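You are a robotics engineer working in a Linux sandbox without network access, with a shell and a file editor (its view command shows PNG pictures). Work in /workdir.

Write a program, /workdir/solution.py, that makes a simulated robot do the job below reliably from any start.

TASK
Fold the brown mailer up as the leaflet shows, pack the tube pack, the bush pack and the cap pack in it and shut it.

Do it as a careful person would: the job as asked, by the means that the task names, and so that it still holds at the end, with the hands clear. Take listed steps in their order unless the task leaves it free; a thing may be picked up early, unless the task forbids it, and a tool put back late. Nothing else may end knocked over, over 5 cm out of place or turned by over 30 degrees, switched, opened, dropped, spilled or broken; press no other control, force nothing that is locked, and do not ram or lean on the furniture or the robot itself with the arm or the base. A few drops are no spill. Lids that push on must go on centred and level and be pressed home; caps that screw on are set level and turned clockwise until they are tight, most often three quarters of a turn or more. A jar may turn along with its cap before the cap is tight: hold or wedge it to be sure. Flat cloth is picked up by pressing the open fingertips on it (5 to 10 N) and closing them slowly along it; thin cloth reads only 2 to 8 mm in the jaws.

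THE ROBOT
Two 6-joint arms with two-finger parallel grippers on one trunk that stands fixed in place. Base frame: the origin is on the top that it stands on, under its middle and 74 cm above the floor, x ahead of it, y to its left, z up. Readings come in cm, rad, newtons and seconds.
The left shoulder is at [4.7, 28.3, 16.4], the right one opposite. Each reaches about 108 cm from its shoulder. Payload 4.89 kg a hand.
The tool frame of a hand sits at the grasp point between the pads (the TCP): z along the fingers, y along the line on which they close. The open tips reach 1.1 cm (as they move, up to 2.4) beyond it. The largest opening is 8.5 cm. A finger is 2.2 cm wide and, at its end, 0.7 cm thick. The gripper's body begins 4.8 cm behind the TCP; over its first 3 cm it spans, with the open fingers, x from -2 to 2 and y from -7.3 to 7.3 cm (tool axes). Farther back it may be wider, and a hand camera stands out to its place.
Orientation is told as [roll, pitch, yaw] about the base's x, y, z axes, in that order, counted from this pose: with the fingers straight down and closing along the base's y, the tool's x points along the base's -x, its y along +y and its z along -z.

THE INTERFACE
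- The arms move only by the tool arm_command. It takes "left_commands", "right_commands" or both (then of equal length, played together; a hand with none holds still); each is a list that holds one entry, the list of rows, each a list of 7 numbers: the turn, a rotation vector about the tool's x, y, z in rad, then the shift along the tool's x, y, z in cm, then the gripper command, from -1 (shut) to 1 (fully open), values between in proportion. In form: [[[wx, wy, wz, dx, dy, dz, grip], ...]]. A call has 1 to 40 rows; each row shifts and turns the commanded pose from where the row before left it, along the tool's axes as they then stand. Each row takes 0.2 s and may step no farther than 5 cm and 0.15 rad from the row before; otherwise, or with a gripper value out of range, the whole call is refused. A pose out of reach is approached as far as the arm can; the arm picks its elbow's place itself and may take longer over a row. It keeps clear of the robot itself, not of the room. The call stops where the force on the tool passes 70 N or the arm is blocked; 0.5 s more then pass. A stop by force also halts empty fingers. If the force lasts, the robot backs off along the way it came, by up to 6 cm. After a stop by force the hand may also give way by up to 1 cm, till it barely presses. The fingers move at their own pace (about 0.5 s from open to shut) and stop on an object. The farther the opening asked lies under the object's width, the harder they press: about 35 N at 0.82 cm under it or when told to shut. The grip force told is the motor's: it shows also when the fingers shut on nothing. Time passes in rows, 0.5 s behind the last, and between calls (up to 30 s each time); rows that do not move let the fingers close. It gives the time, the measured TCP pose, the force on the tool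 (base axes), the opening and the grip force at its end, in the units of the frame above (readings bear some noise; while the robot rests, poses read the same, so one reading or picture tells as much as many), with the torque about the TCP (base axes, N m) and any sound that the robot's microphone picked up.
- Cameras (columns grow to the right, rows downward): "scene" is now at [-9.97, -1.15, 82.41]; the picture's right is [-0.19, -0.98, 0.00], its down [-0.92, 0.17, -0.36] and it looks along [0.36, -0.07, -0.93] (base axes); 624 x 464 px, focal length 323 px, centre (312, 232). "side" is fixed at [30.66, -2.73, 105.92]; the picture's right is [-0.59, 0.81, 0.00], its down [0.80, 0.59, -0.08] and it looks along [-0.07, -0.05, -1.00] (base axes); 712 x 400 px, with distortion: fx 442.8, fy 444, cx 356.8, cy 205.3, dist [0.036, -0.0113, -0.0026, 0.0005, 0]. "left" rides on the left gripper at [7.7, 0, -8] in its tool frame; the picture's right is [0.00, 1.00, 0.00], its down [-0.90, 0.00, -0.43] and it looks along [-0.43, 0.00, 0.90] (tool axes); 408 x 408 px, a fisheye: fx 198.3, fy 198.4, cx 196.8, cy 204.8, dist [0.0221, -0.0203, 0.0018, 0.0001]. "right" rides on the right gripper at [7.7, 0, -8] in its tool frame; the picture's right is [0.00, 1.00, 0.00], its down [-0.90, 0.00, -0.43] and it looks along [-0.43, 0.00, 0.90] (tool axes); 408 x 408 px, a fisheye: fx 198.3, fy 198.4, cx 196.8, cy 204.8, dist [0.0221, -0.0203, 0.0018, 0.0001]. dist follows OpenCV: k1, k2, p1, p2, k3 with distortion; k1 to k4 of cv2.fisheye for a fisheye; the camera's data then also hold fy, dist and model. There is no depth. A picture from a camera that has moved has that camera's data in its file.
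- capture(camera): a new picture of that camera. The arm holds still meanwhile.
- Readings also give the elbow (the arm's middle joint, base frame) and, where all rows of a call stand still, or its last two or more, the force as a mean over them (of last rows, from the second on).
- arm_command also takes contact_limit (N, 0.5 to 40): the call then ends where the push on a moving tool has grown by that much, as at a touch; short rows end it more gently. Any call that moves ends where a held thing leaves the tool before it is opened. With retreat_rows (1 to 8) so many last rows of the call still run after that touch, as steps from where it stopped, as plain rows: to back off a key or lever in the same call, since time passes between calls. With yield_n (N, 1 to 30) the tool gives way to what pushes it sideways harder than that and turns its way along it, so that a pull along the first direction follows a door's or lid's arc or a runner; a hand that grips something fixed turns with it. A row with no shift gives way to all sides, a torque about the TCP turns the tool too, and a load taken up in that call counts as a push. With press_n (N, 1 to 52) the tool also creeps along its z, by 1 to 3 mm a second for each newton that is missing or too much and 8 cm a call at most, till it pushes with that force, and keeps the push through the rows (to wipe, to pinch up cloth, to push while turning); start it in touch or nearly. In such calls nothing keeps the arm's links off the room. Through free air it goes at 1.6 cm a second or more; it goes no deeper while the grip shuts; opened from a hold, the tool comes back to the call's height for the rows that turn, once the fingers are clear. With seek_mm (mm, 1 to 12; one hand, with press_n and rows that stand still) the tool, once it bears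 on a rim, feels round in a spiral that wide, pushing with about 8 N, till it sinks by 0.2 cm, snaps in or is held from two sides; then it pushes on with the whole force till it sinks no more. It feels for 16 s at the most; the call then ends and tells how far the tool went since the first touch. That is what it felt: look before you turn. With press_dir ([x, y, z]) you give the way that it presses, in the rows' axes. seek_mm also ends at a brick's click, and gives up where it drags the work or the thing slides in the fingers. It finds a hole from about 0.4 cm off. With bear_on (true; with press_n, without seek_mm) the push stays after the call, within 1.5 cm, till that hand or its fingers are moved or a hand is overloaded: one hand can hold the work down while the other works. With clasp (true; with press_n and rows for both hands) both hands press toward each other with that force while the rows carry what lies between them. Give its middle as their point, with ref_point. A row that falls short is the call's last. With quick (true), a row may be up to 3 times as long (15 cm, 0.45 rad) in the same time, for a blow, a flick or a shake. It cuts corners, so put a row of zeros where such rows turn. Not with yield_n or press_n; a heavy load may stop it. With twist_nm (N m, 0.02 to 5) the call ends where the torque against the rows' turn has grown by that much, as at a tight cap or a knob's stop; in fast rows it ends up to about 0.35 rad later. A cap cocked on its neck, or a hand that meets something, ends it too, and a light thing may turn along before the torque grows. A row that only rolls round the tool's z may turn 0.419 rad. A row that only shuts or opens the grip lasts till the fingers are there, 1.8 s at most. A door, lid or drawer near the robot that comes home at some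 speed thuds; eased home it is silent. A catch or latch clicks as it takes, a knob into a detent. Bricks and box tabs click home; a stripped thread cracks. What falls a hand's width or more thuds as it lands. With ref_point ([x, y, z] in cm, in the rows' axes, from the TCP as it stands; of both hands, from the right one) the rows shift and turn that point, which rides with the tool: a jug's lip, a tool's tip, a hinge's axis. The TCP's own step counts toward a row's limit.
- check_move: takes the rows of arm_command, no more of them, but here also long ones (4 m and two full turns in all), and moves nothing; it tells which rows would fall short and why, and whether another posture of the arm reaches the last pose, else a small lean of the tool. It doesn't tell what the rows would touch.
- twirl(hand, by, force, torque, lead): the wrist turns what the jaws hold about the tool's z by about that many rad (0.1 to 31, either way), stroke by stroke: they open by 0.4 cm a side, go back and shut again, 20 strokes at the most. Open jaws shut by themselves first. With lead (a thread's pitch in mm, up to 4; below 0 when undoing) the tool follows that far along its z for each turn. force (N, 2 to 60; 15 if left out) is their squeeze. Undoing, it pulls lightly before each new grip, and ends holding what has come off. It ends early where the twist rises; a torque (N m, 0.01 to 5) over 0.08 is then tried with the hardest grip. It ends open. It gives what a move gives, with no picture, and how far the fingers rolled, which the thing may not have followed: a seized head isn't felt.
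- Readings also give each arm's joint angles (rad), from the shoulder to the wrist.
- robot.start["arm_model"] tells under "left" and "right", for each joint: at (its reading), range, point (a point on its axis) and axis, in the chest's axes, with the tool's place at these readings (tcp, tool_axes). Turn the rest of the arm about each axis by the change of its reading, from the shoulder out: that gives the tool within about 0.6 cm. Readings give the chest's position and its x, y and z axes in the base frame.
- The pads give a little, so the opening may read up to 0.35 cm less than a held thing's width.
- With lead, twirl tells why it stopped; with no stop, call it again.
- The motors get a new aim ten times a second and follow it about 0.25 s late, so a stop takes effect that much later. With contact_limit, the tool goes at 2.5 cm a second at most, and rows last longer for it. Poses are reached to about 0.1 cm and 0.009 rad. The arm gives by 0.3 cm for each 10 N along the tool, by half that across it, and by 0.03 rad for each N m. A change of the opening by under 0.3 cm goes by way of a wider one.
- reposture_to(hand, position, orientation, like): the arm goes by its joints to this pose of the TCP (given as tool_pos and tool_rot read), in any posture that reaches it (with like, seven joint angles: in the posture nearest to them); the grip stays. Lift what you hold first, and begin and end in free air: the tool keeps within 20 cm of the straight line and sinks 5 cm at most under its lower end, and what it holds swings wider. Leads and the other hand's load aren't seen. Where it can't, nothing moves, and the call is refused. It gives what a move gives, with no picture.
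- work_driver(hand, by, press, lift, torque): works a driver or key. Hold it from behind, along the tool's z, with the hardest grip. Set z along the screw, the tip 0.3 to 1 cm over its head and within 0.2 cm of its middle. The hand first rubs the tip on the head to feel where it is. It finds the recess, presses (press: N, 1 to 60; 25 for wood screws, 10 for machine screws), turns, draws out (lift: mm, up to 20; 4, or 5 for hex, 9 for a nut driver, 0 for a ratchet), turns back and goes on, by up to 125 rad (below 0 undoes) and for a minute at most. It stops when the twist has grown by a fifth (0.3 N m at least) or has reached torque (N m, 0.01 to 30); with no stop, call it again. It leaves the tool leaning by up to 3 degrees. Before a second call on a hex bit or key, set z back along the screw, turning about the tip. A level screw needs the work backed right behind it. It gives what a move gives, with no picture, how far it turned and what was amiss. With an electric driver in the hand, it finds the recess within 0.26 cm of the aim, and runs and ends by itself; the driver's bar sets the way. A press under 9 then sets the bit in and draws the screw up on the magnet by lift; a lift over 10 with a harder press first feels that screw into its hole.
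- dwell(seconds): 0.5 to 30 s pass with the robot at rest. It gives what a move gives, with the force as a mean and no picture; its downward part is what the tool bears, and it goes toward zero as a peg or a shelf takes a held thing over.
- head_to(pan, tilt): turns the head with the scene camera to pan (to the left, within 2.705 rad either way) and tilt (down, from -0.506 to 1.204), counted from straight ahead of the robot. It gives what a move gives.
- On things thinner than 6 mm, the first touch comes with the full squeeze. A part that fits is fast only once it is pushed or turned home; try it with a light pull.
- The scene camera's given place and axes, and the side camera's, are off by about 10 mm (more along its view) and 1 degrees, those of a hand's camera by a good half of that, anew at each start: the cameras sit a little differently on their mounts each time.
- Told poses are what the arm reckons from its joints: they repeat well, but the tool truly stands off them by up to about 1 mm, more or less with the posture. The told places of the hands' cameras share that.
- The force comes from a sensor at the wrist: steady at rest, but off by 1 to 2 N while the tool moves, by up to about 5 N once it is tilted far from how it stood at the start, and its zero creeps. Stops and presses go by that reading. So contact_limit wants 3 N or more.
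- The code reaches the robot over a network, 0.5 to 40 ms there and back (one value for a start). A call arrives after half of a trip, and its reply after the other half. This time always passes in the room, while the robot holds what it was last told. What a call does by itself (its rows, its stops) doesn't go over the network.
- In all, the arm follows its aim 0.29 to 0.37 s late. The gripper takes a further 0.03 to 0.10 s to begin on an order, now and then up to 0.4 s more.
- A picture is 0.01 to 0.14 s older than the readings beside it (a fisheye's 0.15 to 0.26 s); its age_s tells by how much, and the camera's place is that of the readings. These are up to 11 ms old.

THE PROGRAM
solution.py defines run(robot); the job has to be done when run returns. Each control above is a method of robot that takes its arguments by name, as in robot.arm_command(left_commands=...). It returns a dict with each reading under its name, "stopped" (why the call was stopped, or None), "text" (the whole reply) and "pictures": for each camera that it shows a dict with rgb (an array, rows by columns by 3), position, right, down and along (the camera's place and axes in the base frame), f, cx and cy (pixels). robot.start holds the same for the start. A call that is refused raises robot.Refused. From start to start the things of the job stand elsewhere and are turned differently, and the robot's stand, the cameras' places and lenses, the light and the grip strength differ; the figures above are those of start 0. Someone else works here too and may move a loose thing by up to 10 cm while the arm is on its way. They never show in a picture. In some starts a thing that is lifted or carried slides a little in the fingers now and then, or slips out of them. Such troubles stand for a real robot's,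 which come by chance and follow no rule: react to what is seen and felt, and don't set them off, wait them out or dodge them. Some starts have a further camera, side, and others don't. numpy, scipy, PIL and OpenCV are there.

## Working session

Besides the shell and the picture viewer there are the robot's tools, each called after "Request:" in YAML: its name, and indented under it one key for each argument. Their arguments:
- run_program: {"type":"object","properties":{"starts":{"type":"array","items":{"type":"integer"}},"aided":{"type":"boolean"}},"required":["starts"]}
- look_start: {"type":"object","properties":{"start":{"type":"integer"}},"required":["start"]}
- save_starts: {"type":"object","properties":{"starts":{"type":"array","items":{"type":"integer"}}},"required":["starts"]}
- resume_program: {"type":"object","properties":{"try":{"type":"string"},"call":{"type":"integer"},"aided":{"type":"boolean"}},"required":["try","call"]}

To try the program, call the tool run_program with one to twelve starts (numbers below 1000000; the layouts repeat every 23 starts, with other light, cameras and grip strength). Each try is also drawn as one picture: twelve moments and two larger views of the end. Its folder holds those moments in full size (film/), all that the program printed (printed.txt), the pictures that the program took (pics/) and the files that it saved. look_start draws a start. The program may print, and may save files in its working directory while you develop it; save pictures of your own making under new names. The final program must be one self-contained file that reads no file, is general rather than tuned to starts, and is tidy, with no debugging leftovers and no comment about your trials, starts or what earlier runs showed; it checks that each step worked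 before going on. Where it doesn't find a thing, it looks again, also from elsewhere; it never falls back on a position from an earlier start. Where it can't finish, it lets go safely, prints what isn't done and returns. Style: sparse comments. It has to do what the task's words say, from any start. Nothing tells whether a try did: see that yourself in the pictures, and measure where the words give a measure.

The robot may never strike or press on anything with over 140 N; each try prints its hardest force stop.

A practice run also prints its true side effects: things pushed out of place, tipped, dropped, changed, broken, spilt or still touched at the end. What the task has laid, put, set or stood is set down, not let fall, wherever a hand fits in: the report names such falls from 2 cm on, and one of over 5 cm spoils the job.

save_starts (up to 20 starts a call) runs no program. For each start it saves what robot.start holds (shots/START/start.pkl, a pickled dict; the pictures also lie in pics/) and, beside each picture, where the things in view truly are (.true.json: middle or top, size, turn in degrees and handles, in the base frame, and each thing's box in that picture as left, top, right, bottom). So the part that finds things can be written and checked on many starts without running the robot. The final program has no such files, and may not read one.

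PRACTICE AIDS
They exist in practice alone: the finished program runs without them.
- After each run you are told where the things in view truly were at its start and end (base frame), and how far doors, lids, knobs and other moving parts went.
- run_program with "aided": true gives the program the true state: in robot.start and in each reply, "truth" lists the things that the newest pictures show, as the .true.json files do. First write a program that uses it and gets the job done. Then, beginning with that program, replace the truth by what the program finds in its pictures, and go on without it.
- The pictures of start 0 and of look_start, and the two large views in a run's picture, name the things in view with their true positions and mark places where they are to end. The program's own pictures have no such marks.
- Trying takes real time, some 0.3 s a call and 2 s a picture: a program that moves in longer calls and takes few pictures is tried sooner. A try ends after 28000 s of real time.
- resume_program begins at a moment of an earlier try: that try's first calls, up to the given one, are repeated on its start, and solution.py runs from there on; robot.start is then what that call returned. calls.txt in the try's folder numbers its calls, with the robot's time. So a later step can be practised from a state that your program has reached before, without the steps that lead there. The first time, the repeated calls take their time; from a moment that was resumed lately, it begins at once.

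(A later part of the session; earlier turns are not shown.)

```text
truly, parts that move: brown mailer left front ear turns from 90 (shut) to 0 (open) degrees: -0 at the start, -26.5 to 147.6 on the way, 82.5 at the end; brown mailer left inner wall turns from 90 (shut) to 0 (open) degrees: 0 at the start, 0 to 0.4 on the way, 0 at the end; brown mailer left wall top turns from 90 (shut) to 0 (open) degrees: 0 at the start, -0.4 to 0 on the way, -0 at the end; brown mailer left outer wall turns from 90 (shut) to 0 (open) degrees: -0 at the start, -1.9 to 0.3 on the way, 0 at the end; brown mailer front wall turns from 90 (shut) to 0 (open) degrees: 0 at the start, -18 to 147.7 on the way, 85.1 at the end; brown mailer right front ear turns from 90 (shut) to 0 (open) degrees: -0 at the start, -26.5 to 149.5 on the way, 86.4 at the end; brown mailer right outer wall turns from 90 (shut) to 0 (open) degrees: -0 at the start, -0.1 to 90.5 on the way, 42.4 at the end; brown mailer right wall top turns from 90 (shut) to 0 (open) degrees: 0 at the start, -13.3 to 9.2 on the way, -2.9 at the end

start 702: the program ran to its end; ended at 619 s after 358 calls; force stops 0; side effects: none; picture: runs/065_start702/film.png
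truly, at the start (base frame, cm): brown mailer middle [20.1, 1.7, 0.2], turned 72.0 degrees; tube pack middle [33.9, -45.3, 0.9], turned 163.0 degrees; brown mailer inside top [19.7, 1.8, 0.3], turned 72.0 degrees; bush pack middle [24.3, 42.7, 0.9], turned 61.0 degrees; cap pack middle [34.8, 29.3, 0.9], turned -31.0 degrees; brown mailer front wall middle [28.8, -1.2, 0.2], turned to 0.0 degrees (shut 90.0, open 0.0); brown mailer right front ear middle [32.6, 10.8, 0.2], turned to -0.0 degrees (shut 90.0, open 0.0); brown mailer left front ear middle [24.7, -13.1, 0.2], turned to -0.0 degrees (shut 90.0, open 0.0)
truly, at the end (base frame, cm): brown mailer middle [18.3, -0.2, 0.2], turned 92.0 degrees; tube pack middle [14.2, -0.3, 1.2], turned -88.0 degrees; brown mailer inside top [17.9, -0.2, 0.3], turned 92.0 degrees; bush pack middle [19.2, -4.7, 1.2], turned 91.0 degrees; cap pack middle [19.0, 4.6, 1.2], turned -87.0 degrees; brown mailer left wall top middle [18.5, -10.2, 6.7], turned to 88.0 degrees (shut 90.0, open 0.0); brown mailer left front ear middle [22.1, -10.1, 3.5], turned to 89.5 degrees (shut 90.0, open 0.0); brown mailer right wall top middle [18.0, 9.8, 6.7], turned to 84.5 degrees (shut 90.0, open 0.0); brown mailer right front ear middle [21.6, 9.9, 3.5], turned to 89.5 degrees (shut 90.0, open 0.0); brown mailer left outer wall middle [18.5, -10.5, 3.4], turned to 89.6 degrees (shut 90.0, open 0.0); brown mailer left lid wing middle [18.4, -9.4, 4.1], turned to 89.0 degrees (shut 90.0, open 0.0); brown mailer left inner wall middle [18.5, -9.8, 3.5], turned to 91.4 degrees (shut 90.0, open 0.0); brown mailer right outer wall middle [18.0, 10.2, 3.4], turned to 89.6 degrees (shut 90.0, open 0.0); brown mailer right lid wing middle [17.9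, 9.0, 4.1], turned to 89.0 degrees (shut 90.0, open 0.0); brown mailer right inner wall middle [18.0, 9.5, 3.5], turned to 94.9 degrees (shut 90.0, open 0.0); brown mailer left back ear middle [15.3, -10.3, 3.3], turned to 89.5 degrees (shut 90.0, open 0.0)
truly, parts that move: brown mailer front wall turns from 90 (shut) to 0 (open) degrees: 0 at the start, -16.9 to 147.8 on the way, 84.2 at the end; brown mailer right front ear turns from 90 (shut) to 0 (open) degrees: -0 at the start, -27 to 149.4 on the way, 89.5 at the end; brown mailer left front ear turns from 90 (shut) to 0 (open) degrees: -0 at the start, -27 to 146.5 on the way, 89.5 at the end; brown mailer right wall top turns from 90 (shut) to 0 (open) degrees: 0 at the start, -0.1 to 92.2 on the way, 84.5 at the end; brown mailer right inner wall turns from 90 (shut) to 0 (open) degrees: 0 at the start, 0 to 142.8 on the way, 94.9 at the end; brown mailer right outer wall turns from 90 (shut) to 0 (open) degrees: -0 at the start, -0.1 to 90.9 on the way, 89.6 at the end; brown mailer right back ear turns from 90 (shut) to 0 (open) degrees: 0 at the start, 0 to 131.4 on the way, 89.5 at the end; brown mailer left outer wall turns from 90 (shut) to 0 (open) degrees: -0 at the start, -1.8 to 90.4 on the way, 89.6 at the end

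start 703: the program ran to its end; ended at 680 s after 394 calls; force stops 0; side effects: none; picture: runs/065_start703/film.png
truly, at the start (base frame, cm): brown mailer middle [18.1, 5.8, 0.2], turned 67.0 degrees; tube pack middle [29.0, -27.2, 0.9], turned 142.0 degrees; brown mailer inside top [17.7, 5.9, 0.3], turned 67.0 degrees; bush pack middle [23.3, 35.8, 0.9], turned -3.0 degrees; cap pack middle [33.0, 43.0, 0.9], turned -87.0 degrees; brown mailer front wall middle [26.5, 2.2, 0.2], turned to 0.0 degrees (shut 90.0, open 0.0); brown mailer right front ear middle [31.3, 13.9, 0.2], turned to -0.0 degrees (shut 90.0, open 0.0); brown mailer left front ear middle [21.5, -9.3, 0.2], turned to -0.0 degrees (shut 90.0, open 0.0); brown mailer right outer wall middle [23.4, 18.3, 0.2], turned to -0.0 degrees (shut 90.0, open 0.0); brown mailer right wall top middle [24.8, 21.6, 0.2], turned to 0.0 degrees (shut 90.0, open 0.0); brown mailer right inner wall middle [26.2, 24.9, 0.2], turned to 0.0 degrees (shut 90.0, open 0.0); brown mailer left outer wall middle [12.8, -6.7, 0.2], turned to -0.0 degrees (shut 90.0, open 0.0); brown mailer back wall middle [9.7, 9.3, 0.2], turned to -0.0 degrees (shut 90.0, open 0.0); brown mailer left wall top middle [11.4, -10.1, 0.2], turned to 0.0 degrees (shut 90.0, open 0.0); brown mailer right back ear middle [14.7, 20.9, 0.2], turned to 0.0 degrees (shut 90.0, open 0.0)
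truly, at the end (base frame, cm): brown mailer middle [18.0, -0.2, 0.2], turned 89.0 degrees; tube pack middle [13.9, -0.1, 1.2], turned 89.0 degrees; brown mailer inside top [17.6, -0.2, 0.3], turned 89.0 degrees; bush pack middle [19.1, 4.0, 1.2], turned 91.0 degrees; cap pack middle [19.0, -4.7, 1.2], turned -92.0 degrees; brown mailer left wall top middle [17.8, -10.3, 6.7], turned to 88.4 degrees (shut 90.0, open 0.0); brown mailer right wall top middle [18.1, 9.8, 6.7], turned to 82.1 degrees (shut 90.0, open 0.0); brown mailer left front ear middle [21.4, -10.3, 3.5], turned to 89.5 degrees (shut 90.0, open 0.0); brown mailer right front ear middle [21.7, 9.7, 3.5], turned to 89.5 degrees (shut 90.0, open 0.0); brown mailer left outer wall middle [17.8, -10.6, 3.4], turned to 89.5 degrees (shut 90.0, open 0.0); brown mailer right outer wall middle [18.1, 10.1, 3.4], turned to 89.6 degrees (shut 90.0, open 0.0); brown mailer left lid wing middle [17.4, -9.5, 4.1], turned to 89.0 degrees (shut 90.0, open 0.0); brown mailer left inner wall middle [17.8, -9.9, 3.5], turned to 90.9 degrees (shut 90.0, open 0.0); brown mailer right inner wall middle [18.1, 9.4, 3.5], turned to 97.5 degrees (shut 90.0, open 0.0); brown mailer right lid wing middle [17.7, 9.0, 4.1], turned to 88.7 degrees (shut 90.0, open 0.0); brown mailer left back ear middle [14.4, -10.2, 3.4], turned to 89.5 degrees (shut 90.0, open 0.0)
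truly, parts that move: brown mailer front wall turns from 90 (shut) to 0 (open) degrees: 0 at the start, -17.3 to 145.7 on the way, 84.1 at the end; brown mailer right front ear turns from 90 (shut) to 0 (open) degrees: -0 at the start, -21.2 to 149.3 on the way, 89.5 at the end; brown mailer left front ear turns from 90 (shut) to 0 (open) degrees: -0 at the start, -21.2 to 152.1 on the way, 89.5 at the end; brown mailer right outer wall turns from 90 (shut) to 0 (open) degrees: -0 at the start, -2 to 90.5 on the way, 89.6 at the end; brown mailer right wall top turns from 90 (shut) to 0 (open) degrees: 0 at the start, -0.2 to 89.9 on the way, 82.1 at the end; brown mailer right inner wall turns from 90 (shut) to 0 (open) degrees: 0 at the start, 0 to 143.6 on the way, 97.5 at the end; brown mailer left outer wall turns from 90 (shut) to 0 (open) degrees: -0 at the start, -0 to 90.4 on the way, 89.5 at the end; brown mailer back wall turns from 90 (shut) to 0 (open) degrees: -0 at the start, -0 to 137.1 on the way, 87.7 at the end

start 705: the program ran to its end; ended at 622 s after 358 calls; force stops 0; side effects: none; picture: runs/065_start705/film.png
truly, at the start (base frame, cm): brown mailer middle [28.3, -13.7, 0.2], turned 80.0 degrees; tube pack middle [26.8, -53.5, 0.9], turned -148.0 degrees; brown mailer inside top [27.9, -13.6, 0.3], turned 80.0 degrees; bush pack middle [14.6, 21.4, 0.9], turned -62.0 degrees; cap pack middle [30.8, 17.7, 0.9], turned 155.0 degrees; brown mailer right front ear middle [39.3, -2.7, 0.2], turned to -0.0 degrees (shut 90.0, open 0.0); brown mailer right inner wall middle [31.7, 6.7, 0.2], turned to 0.0 degrees (shut 90.0, open 0.0); brown mailer right wall top middle [31.1, 3.3, 0.2], turned to 0.0 degrees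 (shut 90.0, open 0.0); brown mailer right outer wall middle [30.5, -0.3, 0.2], turned to -0.0 degrees (shut 90.0, open 0.0); brown mailer front wall middle [37.3, -15.2, 0.2], turned to 0.0 degrees (shut 90.0, open 0.0); brown mailer left front ear middle [35.1, -27.6, 0.2], turned to -0.0 degrees (shut 90.0, open 0.0); brown mailer right back ear middle [21.5, 0.3, 0.2], turned to 0.0 degrees (shut 90.0, open 0.0)
truly, at the end (base frame, cm): brown mailer middle [17.8, -0.2, 0.2], turned 91.0 degrees; tube pack middle [13.9, 0.0, 1.2], turned 91.0 degrees; brown mailer inside top [17.4, -0.2, 0.3], turned 91.0 degrees; bush pack middle [18.8, 4.3, 1.2], turned -88.0 degrees; cap pack middle [19.3, -4.6, 1.2], turned 91.0 degrees; brown mailer left wall top middle [18.0, -10.2, 6.7], turned to 88.7 degrees (shut 90.0, open 0.0); brown mailer left front ear middle [21.6, -10.1, 3.5], turned to 89.5 degrees (shut 90.0, open 0.0); brown mailer right wall top middle [17.7, 9.8, 6.7], turned to 85.5 degrees (shut 90.0, open 0.0); brown mailer right front ear middle [21.3, 9.9, 3.5], turned to 89.5 degrees (shut 90.0, open 0.0); brown mailer left outer wall middle [18.0, -10.5, 3.4], turned to 89.6 degrees (shut 90.0, open 0.0); brown mailer left lid wing middle [18.0, -9.4, 4.2], turned to 88.8 degrees (shut 90.0, open 0.0); brown mailer left inner wall middle [18.0, -9.8, 3.5], turned to 90.9 degrees (shut 90.0, open 0.0); brown mailer right outer wall middle [17.7, 10.2, 3.4], turned to 89.6 degrees (shut 90.0, open 0.0); brown mailer right lid wing middle [17.7, 9.1, 4.2], turned to 89.0 degrees (shut 90.0, open 0.0); brown mailer right inner wall middle [17.7, 9.5, 3.5], turned to 93.9 degrees (shut 90.0, open 0.0); brown mailer left back ear middle [14.8, -10.2,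 3.2], turned to 89.5 degrees (shut 90.0, open 0.0)
truly, parts that move: brown mailer right front ear turns from 90 (shut) to 0 (open) degrees: -0 at the start, -26.6 to 149.1 on the way, 89.5 at the end; brown mailer right inner wall turns from 90 (shut) to 0 (open) degrees: 0 at the start, -0.1 to 143.1 on the way, 93.9 at the end; brown mailer right wall top turns from 90 (shut) to 0 (open) degrees: 0 at the start, -0.2 to 91.2 on the way, 85.5 at the end; brown mailer right outer wall turns from 90 (shut) to 0 (open) degrees: -0 at the start, -2.1 to 90.5 on the way, 89.6 at the end; brown mailer front wall turns from 90 (shut) to 0 (open) degrees: 0 at the start, -17.7 to 147.7 on the way, 84.2 at the end; brown mailer left front ear turns from 90 (shut) to 0 (open) degrees: -0 at the start, -26.6 to 148.8 on the way, 89.5 at the end; brown mailer right back ear turns from 90 (shut) to 0 (open) degrees: 0 at the start, -0.3 to 129.6 on the way, 89.5 at the end; brown mailer left outer wall turns from 90 (shut) to 0 (open) degrees: -0 at the start, -0 to 90.8 on the way, 89.6 at the end

start 706: the program ran to its end; ended at 43 s after 34 calls; force stops 0; side effects: none; picture: runs/065_start706/film.png
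truly, at the start (base frame, cm): brown mailer middle [21.5, -15.2, 0.2], turned 122.0 degrees; tube pack middle [27.4, -60.0, 0.9], turned -138.0 degrees; brown mailer inside top [21.1, -15.4, 0.3], turned 122.0 degrees; bush pack middle [23.0, 16.7, 0.9], turned 20.0 degrees; cap pack middle [9.1, 16.1, 0.9], turned 86.0 degrees; brown mailer left front ear middle [35.8, -21.0, 0.2], turned to -0.0 degrees (shut 90.0, open 0.0); brown mailer front wall middle [29.2, -10.3, 0.2], turned to 0.0 degrees (shut 90.0, open 0.0); brown mailer left outer wall middle [28.8, -26.7, 0.2], turned to -0.0 degrees (shut 90.0, open 0.0); brown mailer left wall top middle [30.7, -29.7, 0.2], turned to 0.0 degrees (shut 90.0, open 0.0); brown mailer right front ear middle [22.3, 0.3, 0.2], turned to -0.0 degrees (shut 90.0, open 0.0); brown mailer left inner wall middle [32.6, -32.7, 0.2], turned to 0.0 degrees (shut 90.0, open 0.0)
truly, at the end (base frame, cm): brown mailer middle [21.5, -15.2, 0.2], turned 122.0 degrees; tube pack middle [27.4, -60.0, 0.9], turned -138.0 degrees; brown mailer inside top [21.1, -15.4, 0.3], turned 122.0 degrees; bush pack middle [23.0, 16.7, 0.9], turned 20.0 degrees; cap pack middle [9.1, 16.1, 0.9], turned 86.0 degrees; brown mailer left inner wall middle [32.6, -32.7, 0.2], turned to 0.0 degrees (shut 90.0, open 0.0); brown mailer left wall top middle [30.7, -29.7, 0.2], turned to 0.0 degrees (shut 90.0, open 0.0); brown mailer left front ear middle [35.8, -21.0, 0.2], turned to -0.0 degrees (shut 90.0, open 0.0); brown mailer left outer wall middle [28.8, -26.7, 0.2], turned to -0.0 degrees (shut 90.0, open 0.0); brown mailer left back ear middle [20.6, -30.7, 0.2], turned to 0.0 degrees (shut 90.0, open 0.0); brown mailer front wall middle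 [29.2, -10.3, 0.2], turned to 0.0 degrees (shut 90.0, open 0.0); brown mailer left lid wing middle [12.3, -34.8, 0.2], turned to 0.0 degrees (shut 90.0, open 0.0); brown mailer back wall middle [13.7, -20.1, 0.2], turned to -0.0 degrees (shut 90.0, open 0.0); brown mailer lid middle [6.2, -24.9, 0.2], turned to -0.0 degrees (shut 90.0, open 0.0)
truly, parts that move: brown mailer left front ear turns from 90 (shut) to 0 (open) degrees: -0 at the start, -0 to -0 on the way, -0 at the end; brown mailer front wall turns from 90 (shut) to 0 (open) degrees: 0 at the start, 0 to 0 on the way, 0 at the end; brown mailer left outer wall turns from 90 (shut) to 0 (open) degrees: -0 at the start, -0 to -0 on the way, -0 at the end; brown mailer left wall top turns from 90 (shut) to 0 (open) degrees: 0 at the start, 0 to 0 on the way, 0 at the end; brown mailer right front ear turns from 90 (shut) to 0 (open) degrees: -0 at the start, -0 to -0 on the way, -0 at the end; brown mailer left inner wall turns from 90 (shut) to 0 (open) degrees: 0 at the start, 0 to 0 on the way, 0 at the end; brown mailer back wall turns from 90 (shut) to 0 (open) degrees: -0 at the start, -0 to -0 on the way, -0 at the end; brown mailer left back ear turns from 90 (shut) to 0 (open) degrees: 0 at the start, 0 to 0 on the way, 0 at the end

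start 709: the program ran to its end; ended at 632 s after 355 calls; force stops 0; side effects: none; picture: runs/065_start709/film.png
truly, at the start (base frame, cm): brown mailer middle [20.8, -0.7, 0.2], turned 92.0 degrees; tube pack middle [23.4, -35.9, 0.9], turned 176.0 degrees; brown mailer inside top [20.4, -0.8, 0.3], turned 92.0 degrees; bush pack middle [31.1, 32.9, 0.9], turned 94.0 degrees; cap pack middle [8.5, 29.1, 0.9], turned 14.0 degrees; brown mailer right front ear middle [29.4, 12.2, 0.2], turned to -0.0 degrees (shut 90.0, open 0.0); brown mailer left front ear middle [30.2, -13.1, 0.2], turned to -0.0 degrees (shut 90.0, open 0.0); brown mailer front wall middle [29.9, -0.5, 0.2], turned to 0.0 degrees (shut 90.0, open 0.0); brown mailer right inner wall middle [20.1, 20.0, 0.2], turned to 0.0 degrees (shut 90.0, open 0.0); brown mailer right wall top middle [20.2, 16.4, 0.2], turned to 0.0 degrees (shut 90.0, open 0.0)
truly, at the end (base frame, cm): brown mailer middle [17.4, 0.0, 0.2], turned 90.0 degrees; tube pack middle [13.4, 0.0, 1.2], turned 90.0 degrees; brown mailer inside top [17.0, 0.0, 0.3], turned 90.0 degrees; bush pack middle [18.4, 4.4, 1.2], turned -88.0 degrees; cap pack middle [18.7, -4.1, 1.2], turned -89.0 degrees; brown mailer right wall top middle [17.4, 10.0, 6.7], turned to 87.1 degrees (shut 90.0, open 0.0); brown mailer left wall top middle [17.4, -10.0, 6.7], turned to 89.8 degrees (shut 90.0, open 0.0); brown mailer right front ear middle [21.0, 10.0, 3.5], turned to 89.5 degrees (shut 90.0, open 0.0); brown mailer left front ear middle [21.0, -10.0, 3.5], turned to 89.5 degrees (shut 90.0, open 0.0); brown mailer right outer wall middle [17.4, 10.3, 3.4], turned to 89.6 degrees (shut 90.0, open 0.0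); brown mailer right lid wing middle [17.5, 9.2, 4.2], turned to 88.9 degrees (shut 90.0, open 0.0); brown mailer left outer wall middle [17.4, -10.4, 3.4], turned to 89.6 degrees (shut 90.0, open 0.0); brown mailer left lid wing middle [17.5, -9.3, 4.2], turned to 89.0 degrees (shut 90.0, open 0.0); brown mailer right inner wall middle [17.4, 9.6, 3.5], turned to 92.4 degrees (shut 90.0, open 0.0); brown mailer left inner wall middle [17.4, -9.7, 3.5], turned to 89.6 degrees (shut 90.0, open 0.0); brown mailer right back ear middle [14.2, 10.0, 3.2], turned to 89.5 degrees (shut 90.0, open 0.0)
truly, parts that move: brown mailer right front ear turns from 90 (shut) to 0 (open) degrees: -0 at the start, -24 to 150.5 on the way, 89.5 at the end; brown mailer left front ear turns from 90 (shut) to 0 (open) degrees: -0 at the start, -24 to 148.6 on the way, 89.5 at the end; brown mailer front wall turns from 90 (shut) to 0 (open) degrees: 0 at the start, -18.2 to 146.8 on the way, 84.3 at the end; brown mailer right inner wall turns from 90 (shut) to 0 (open) degrees: 0 at the start, -0.1 to 143.8 on the way, 92.4 at the end; brown mailer right wall top turns from 90 (shut) to 0 (open) degrees: 0 at the start, -0.3 to 93.7 on the way, 87.1 at the end; brown mailer left wall top turns from 90 (shut) to 0 (open) degrees: 0 at the start, -0.4 to 92.2 on the way, 89.8 at the end; brown mailer left outer wall turns from 90 (shut) to 0 (open) degrees: -0 at the start, -0 to 90.4 on the way, 89.6 at the end; brown mailer left inner wall turns from 90 (shut) to 0 (open) degrees: 0 at the start, 0 to 142.8 on the way, 89.6 at the end
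```

```bash
cd /workdir; ls; ls runs | tail -20; cat src/sum.sh; src/sum.sh 065 9
```

```text
dev
pics
runs
shots
solution.py
src
start0
064_start695
064_start698
064_start699
064_start700
064_start704
064_start707
064_start708
064_start710
065_start694
065_start695
065_start696
065_start697
065_start699
065_start701
065_start702
065_start703
065_start705
065_start706
065_start707
065_start709
#!/bin/bash
# troubles of a batch: sum.sh 053
cd /workdir; for D in runs/$1_*; do echo "## ${D#runs/} $(grep -E '^(DONE|FAILED|real)' $D/log.txt | tr '\n' ' ')"; awk '/^==/{s=$0} !/MARGIN (survey|carry|lower|lift)/ && /STUCK|CHECK|MARGIN|Error|heard: thud|None|try [1-9]/ || (/STOP/ && !/changed by as much/){ if (s!=p) print "  " s; p=s; if ($0!~/^==/ && $0!=q) print "   " substr($0,1,110); q=$0}' $D/log.txt | head -${2:-7}; done
## 065_start694 DONE t=617 real 1100 
## 065_start695 DONE t=699 real 1210 
## 065_start696 DONE t=660 real 1207 
  == pack the tube pack try 1 #223 t=398
  == pack the cap pack try 1 #301 t=521
## 065_start697 DONE t=680 real 1214 
  == move the bush pack aside try 0 #11 t=10
      STUCK the bush pack is not in the jaws
  == move the bush pack aside try 1 #30 t=51
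  == fold the tuck flap try 0 #320 t=572
      MARGIN fold_tuck+11 right 18 19 0.2 [20.  -4.4 16.8]
      MARGIN fold_tuck+12 right 0 4 0.2 [20.  -4.4 16.8]
## 065_start699 DONE t=817 real 1433 
  == crease an inner wall try 1 #235 t=397
## 065_start701 FAILED roll a side wall over the ears real 749 
  == crease an inner wall try 1 #147 t=265
  == roll a side wall over the ears try 0 #167 t=302
      STUCK the tabs did not click
  == roll a side wall over the ears try 1 #201 t=366
   #207 hold_lid+14 r @56.1,11.2,53  heard: thud 
      STUCK the jaws hold no card
      STUCK the mailer is not seen as expected
## 065_start702 DONE t=618 real 1100 
  == move the cap pack aside try 0 #11 t=10
      STUCK the cap pack is not in the jaws
  == move the cap pack aside try 1 #28 t=35
## 065_start703 DONE t=680 real 1198 
  == move the tube pack aside try 0 #11 t=10
      STUCK the tube pack is not in the jaws
  == move the tube pack aside try 1 #29 t=38
  == crease an inner wall try 1 #227 t=379
## 065_start705 DONE t=622 real 1096 
## 065_start706 FAILED find the mailer real 85 
      STUCK the flat blank is not seen
## 065_start707 DONE t=689 real 1250 
  == pack the cap pack try 1 #309 t=548
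## 065_start709 DONE t=632 real 1132 
  == pack the cap pack try 1 #277 t=487
```

```bash
cd /workdir; cat src/core.py
```

```text
"""Fold a FEFCO 0427 mailer, pack three small packs in it and shut it. Lengths in cm, angles in degrees."""
import re
from collections import namedtuple
from itertools import product

import cv2
import numpy as np
from scipy.spatial import cKDTree
from scipy.spatial.transform import Rotation as Rot


class Stuck(Exception):
    """A step could not be done."""


def A(*v):
    return np.array(v, float)


def unit(v):
    return np.asarray(v, float) / np.linalg.norm(v)


def cs(deg):
    return np.cos(np.radians(deg)), np.sin(np.radians(deg))


def rot(axis, deg):
    x, y, z = unit(axis)
    K = np.array([[0, -z, y], [z, 0, -x], [-y, x, 0]])
    c, s = cs(deg)
    return np.eye(3) + s * K + (1 - c) * K @ K


def wrap(deg, period=360):
    return (deg + period / 2) % period - period / 2


X, Y, UP = np.eye(3)
DOWN = np.diag([-1.0, 1.0, -1.0])
SIDE = {'left': 1, 'right': -1}


def other(h):
    return 'left' if h == 'right' else 'right'


def jaws(cm):
    return float(np.clip(cm / 4.25 - 1, -1, 1))


def tip_len(grip):
    return float(np.interp(grip, [-1, -0.5, 0, 0.5, 1], [2.4, 2.33, 2.1, 1.7, 1.1]))


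def by_tips(p, R, gap):
    """A pose is (TCP, axes, grip); this one is given by its fingertips."""
    return p - R[:, 2] * tip_len(jaws(gap)), R, jaws(gap)


def shifted(pose, d):
    return pose[0] + d, pose[1], pose[2]


# ---------------------------------------------------------------- arms

LIMITS = np.array([[-2.967, 2.967], [-1.658, 1.955], [0.3, 2.862], [-1.152, 4.765], [-2.967, 2.967], [-3.054, 3.054]])
POST = [(A(0, 0, 0), A(0, 0, 5), 4.5), (A(-7, 0, 10), A(5, 0, 10), 3), (A(-1, 0, 10), A(-14, 0, 75), 2.5)]
BEHIND = [(A(x, -55, 26.5), A(x, 55, 26.5), -1) for x in (-20, -28)]


def posture(h, p, R):
    """Joint angles (elbow up) and link capsules for a tool pose, or None."""
    mirror = A(1, -SIDE[h], 1)
    z, x = R[:, 2] * mirror, R[:, 0] * mirror
    w, base = p * mirror - 24.22 * z, A(6, -42, 16.4)
    d = w - base
    r2 = d[0] ** 2 + d[1] ** 2 - 13.4 ** 2
    if r2 < 1:
        return None
    q1 = np.arctan2(d[1], d[0]) - np.arctan2(13.4, np.sqrt(r2))
    f, n = A(np.cos(q1), np.sin(q1), 0), A(-np.sin(q1), np.cos(q1), 0)
    q5 = np.arccos(np.clip(z @ n, -1, 1))
    k = np.cross(z, n) / max(np.sin(q5), 1e-6)
    c = w - 10 * k
    a, b = (c - base) @ f, c[2] - base[2]
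    cq = (a * a + b * b - 42.5 ** 2 - 39.2 ** 2) / (2 * 42.5 * 39.2)
    if abs(cq) > 1:
        return None
    q3 = np.arccos(cq)
    q2 = np.arctan2(a, b) - np.arctan2(39.2 * np.sin(q3), 42.5 + 39.2 * cq)
    q4 = (q2 + q3 + np.arctan2(k[2], k @ f) - 1.8 + np.pi) % (2 * np.pi) + 1.8 - np.pi
    q6 = np.arctan2(np.cross(-k, x) @ z, -k @ x)
    e = base + 42.5 * (np.sin(q2) * f + np.cos(q2) * UP)
    links = [(base - 10 * UP, base + 2 * UP, 6), (base + 3.8 * n, base + 15.8 * n, 6), (base + 13.8 * n, e + 13.8 * n, 5),
             (e + 2.7 * n, e + 14.7 * n, 5.5), (e + 0.7 * n, c - 12.7 * n, 3.8), (c - 14.7 * n, c - 0.7 * n, 4),
             (c - k, c + 11 * k, 4), (w - 2 * z, w + 12 * z, 4)]
    return A(q1, q2, q3, q4, q5, q6), [(u * mirror, v * mirror, r) for u, v, r in links]


def hand_capsules(p, R, grip):
    g = (grip + 1) * 2.125
    parts = [((0, -1.5, -12), (0, -1.5, -8), 3), ((0, 1.5, -12), (0, 1.5, -8), 3), ((7.7, 0, -10), (4, 0, -13), 2.2)]
    for s in (-1, 1):
        parts += [((0, s * 4.3, -8), (0, s * (g + 1.8), -3), 1.8),
                  ((0, s * (g + 0.3), -2), (0, s * (g + 0.3), 1.2 - 0.3 * g), 1.1)]
    return [(p + R @ A(*a), p + R @ A(*b), r) for a, b, r in parts]


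def capsules(h, pose):
    arm = posture(h, *pose[:2])
    return (arm[1] if arm else []) + hand_capsules(*pose)


def keep_off(h, pose):
    """An arm's capsules, grown by the room that the robot keeps between its arms."""
    return [(a, b, r + 2.7) for a, b, r in capsules(h, pose)]


def gaps(U, V):
    """Clearances between two lists of capsules."""
    a, b, r = (np.array(x)[:, None] for x in zip(*U))
    c, d, q = (np.array(x)[None] for x in zip(*V))
    u, v, w = b - a, d - c, a - c
    uu, vv, uv = (u * u).sum(-1) + 1e-9, (v * v).sum(-1) + 1e-9, (u * v).sum(-1)
    uw, vw = (u * w).sum(-1), (v * w).sum(-1)
    s = np.clip((uv * vw - vv * uw) / (uu * vv - uv * uv + 1e-9), 0, 1)
    t = np.clip((uv * s + vw) / vv, 0, 1)
    s = np.clip((uv * t - uw) / uu, 0, 1)
    return np.linalg.norm(w + s[..., None] * u - t[..., None] * v, axis=-1) - r - q


def beyond(x, y, z):
    """Distance to the space at the far side of the table in which a leaflet may lean."""
    return max(0.89 * (46 - 0.27 * min(max(abs(y) - 8, 0), 20) - x) + 0.46 * z, z - 26.5)


def margin(h, pose, around=()):
    """Room left (cm) to the joint limits, the robot itself, the table, a leaflet at either side of it, and further capsules."""
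    arm = posture(h, *pose[:2])
    if arm is None:
        return -50.0
    q, c = arm[0], arm[1] + hand_capsules(*pose)
    own = gaps(c[5:], c[:5])
    far = min(beyond(*p) - r for a, b, r in c[4:] for p in (a, b))
    return min(20 * np.minimum(q - LIMITS[:, 0], LIMITS[:, 1] - q).min() - 0.6, 20 * (min(q[4], np.pi - q[4]) - 0.3),
               own[:3, :3].min() - 4.3, own[3:, :3].min() - 3.7, own[3:, 4].min() - 3, max(far, 0.15 * far),
               gaps(c, POST + BEHIND + list(around)).min() - 1, min(min(a[2], b[2]) - r for a, b, r in c[4:11]) - 0.5)


class Leg:
    """Straight piece of a tool path; it rolls the way round that keeps the last joint in its range."""

    def __init__(self, h, a, b):
        self.a, self.b = a, b
        Q = a[1].T @ b[1]
        n = np.cross(UP, Q[:, 2])
        self.swing = n / (np.linalg.norm(n) + 1e-12) * np.arccos(np.clip(Q[2, 2], -1, 1))
        Q = Rot.from_rotvec(-self.swing).as_matrix() @ Q
        self.roll = np.arctan2(Q[1, 0], Q[0, 0])
        if abs(self.roll) > 0.3:
            arms = [posture(h, *self.at(f)[:2]) for f in np.linspace(0, 1, 7)]
            if all(arms) and np.abs(np.diff([q[5] for q, _ in arms])).max() > 3:
                self.roll -= np.copysign(2 * np.pi, self.roll)

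    def at(self, f):
        R = Rot.from_rotvec(self.swing * f) * Rot.from_rotvec(UP * self.roll * f)
        return self.a[0] + (self.b[0] - self.a[0]) * f, self.a[1] @ R.as_matrix(), float(self.b[2])

    def rows(self, step, turn):
        need = max(np.linalg.norm(self.b[0] - self.a[0]) / step, np.hypot(np.linalg.norm(self.swing), self.roll) / turn)
        return max(1, int(np.ceil(need - 1e-6)))


def path_margin(h, way, around=(), enough=-49):
    least, rolls = 50, []
    for a, b in zip(way, way[1:]):
        leg = Leg(h, a, b)
        for f in np.linspace(0, 1, leg.rows(4, 0.35) + 1)[1:]:
            pose = leg.at(f)
            least = min(least, margin(h, pose, around))
            if least < enough:
                return least
            rolls.append(posture(h, *pose[:2])[0][5])
            if np.ptp(rolls[-2:]) > 3:
                return -50
    return least


def commands(path):
    """The first 40 rows along each hand's poses."""
    def row(a, b):
        return [*map(float, Rot.from_matrix(a[1].T @ b[1]).as_rotvec()), *map(float, a[1].T @ (b[0] - a[0])), b[2]]

    return {h + '_commands': [list(map(row, P, P[1:41]))] for h, P in path.items()}


class Bot:
    """Moves the hands along lists of poses and keeps track of what they were told."""

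    def __init__(self, robot):
        self.robot, self.last, self.heard = robot, robot.start, ''
        self.cmd = {h: self.pose(h) for h in SIDE}

    def pose(self, h):
        R = Rot.from_euler('xyz', self.last[h + '_tool_rot']).as_matrix() @ DOWN
        return A(*self.last[h + '_tool_pos']), R, jaws(self.opening(h))

    def opening(self, h):
        return self.last[h + '_opening']

    def force(self, h):
        return A(*self.last[h + '_ft_force'])

    def wait(self, seconds):
        self.last = self.robot.dwell(seconds=seconds)
        self.heard += ''.join(re.findall(r'heard:.*', self.last['text']))

    def over(self, h, pose, z):
        """Way to a pose that crosses over at height z or above."""
        now = self.cmd[h]
        return [shifted(now, UP * max(0, z - now[0][2])), shifted(pose, UP * max(0, z - pose[0][2])), pose]

    def go(self, h, way, **kw):
        self.move({h: way}, **kw)

    def trace(self, ways, step, turn):
        path = {h: [self.cmd[h]] for h in ways}
        for i in range(max(map(len, ways.values()))):
            legs = {h: Leg(h, path[h][-1], way[min(i, len(way) - 1)]) for h, way in ways.items()}
            n = max(leg.rows(step, turn) for leg in legs.values())
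            for h, leg in legs.items():
                path[h] += [leg.at(j / n) for j in range(1, n + 1)]
        return path

    def reaches(self, h, way):
        return 'fall short' not in self.robot.check_move(**commands(self.trace({h: way}, 15, 0.7)))['text']

    def move(self, ways, step=5.0, turn=0.145, **kw):
        path = self.trace(ways, step, turn)
        poses = zip(*(path.get(h, [self.cmd[h]] * len(next(iter(path.values())))) for h in SIDE))
        apart = [gaps(*map(capsules, SIDE, pair)).min() for pair in poses]
        if min(apart) < min(0, apart[0] - 0.3):
            raise Stuck('the arms would meet')
        self.play(path, **kw)
        for h in SIDE:
            p, R, _ = self.pose(h)
            off, load = np.linalg.norm(p - self.cmd[h][0]), max(0, np.linalg.norm(self.force(h)) - 2.5)
            if off > min(2.2, 0.22 + load / 8) or not load and Rot.from_matrix(R.T @ self.cmd[h][1]).magnitude() > 0.02:
                self.cmd[h] = p, R, self.cmd[h][2]
            if off > 2.2 and h in ways:
                raise Stuck('the %s hand fell short of its aim' % h)

    def play(self, path, **kw):
        while (n := min(40, len(next(iter(path.values()))) - 1)) > 0:
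            self.last = self.robot.arm_command(**commands(path), **kw)
            self.heard += ''.join(re.findall(r'heard:.*', self.last['text']))
            why = self.last['stopped']
            if not why:
                self.cmd.update({h: P[n] for h, P in path.items()})
                path = {h: P[n:] for h, P in path.items()}
                continue
            n = min(n, int((re.findall(r'row (\d+)', why) or [n])[0]))
            overload = 'passed its limit' in why
            for h in SIDE if overload else path:
                self.cmd[h] = *self.pose(h)[:2], (path[h][n] if h in path else self.cmd[h])[2]
            if 'held thing' not in why:
                if overload or 'contact_limit' not in kw:
                    raise Stuck('a hand was blocked')
                return
            path = {h: [Leg(h, self.cmd[h], P[n]).at(f / 4) for f in range(4)] + P[n:] for h, P in path.items()}
```

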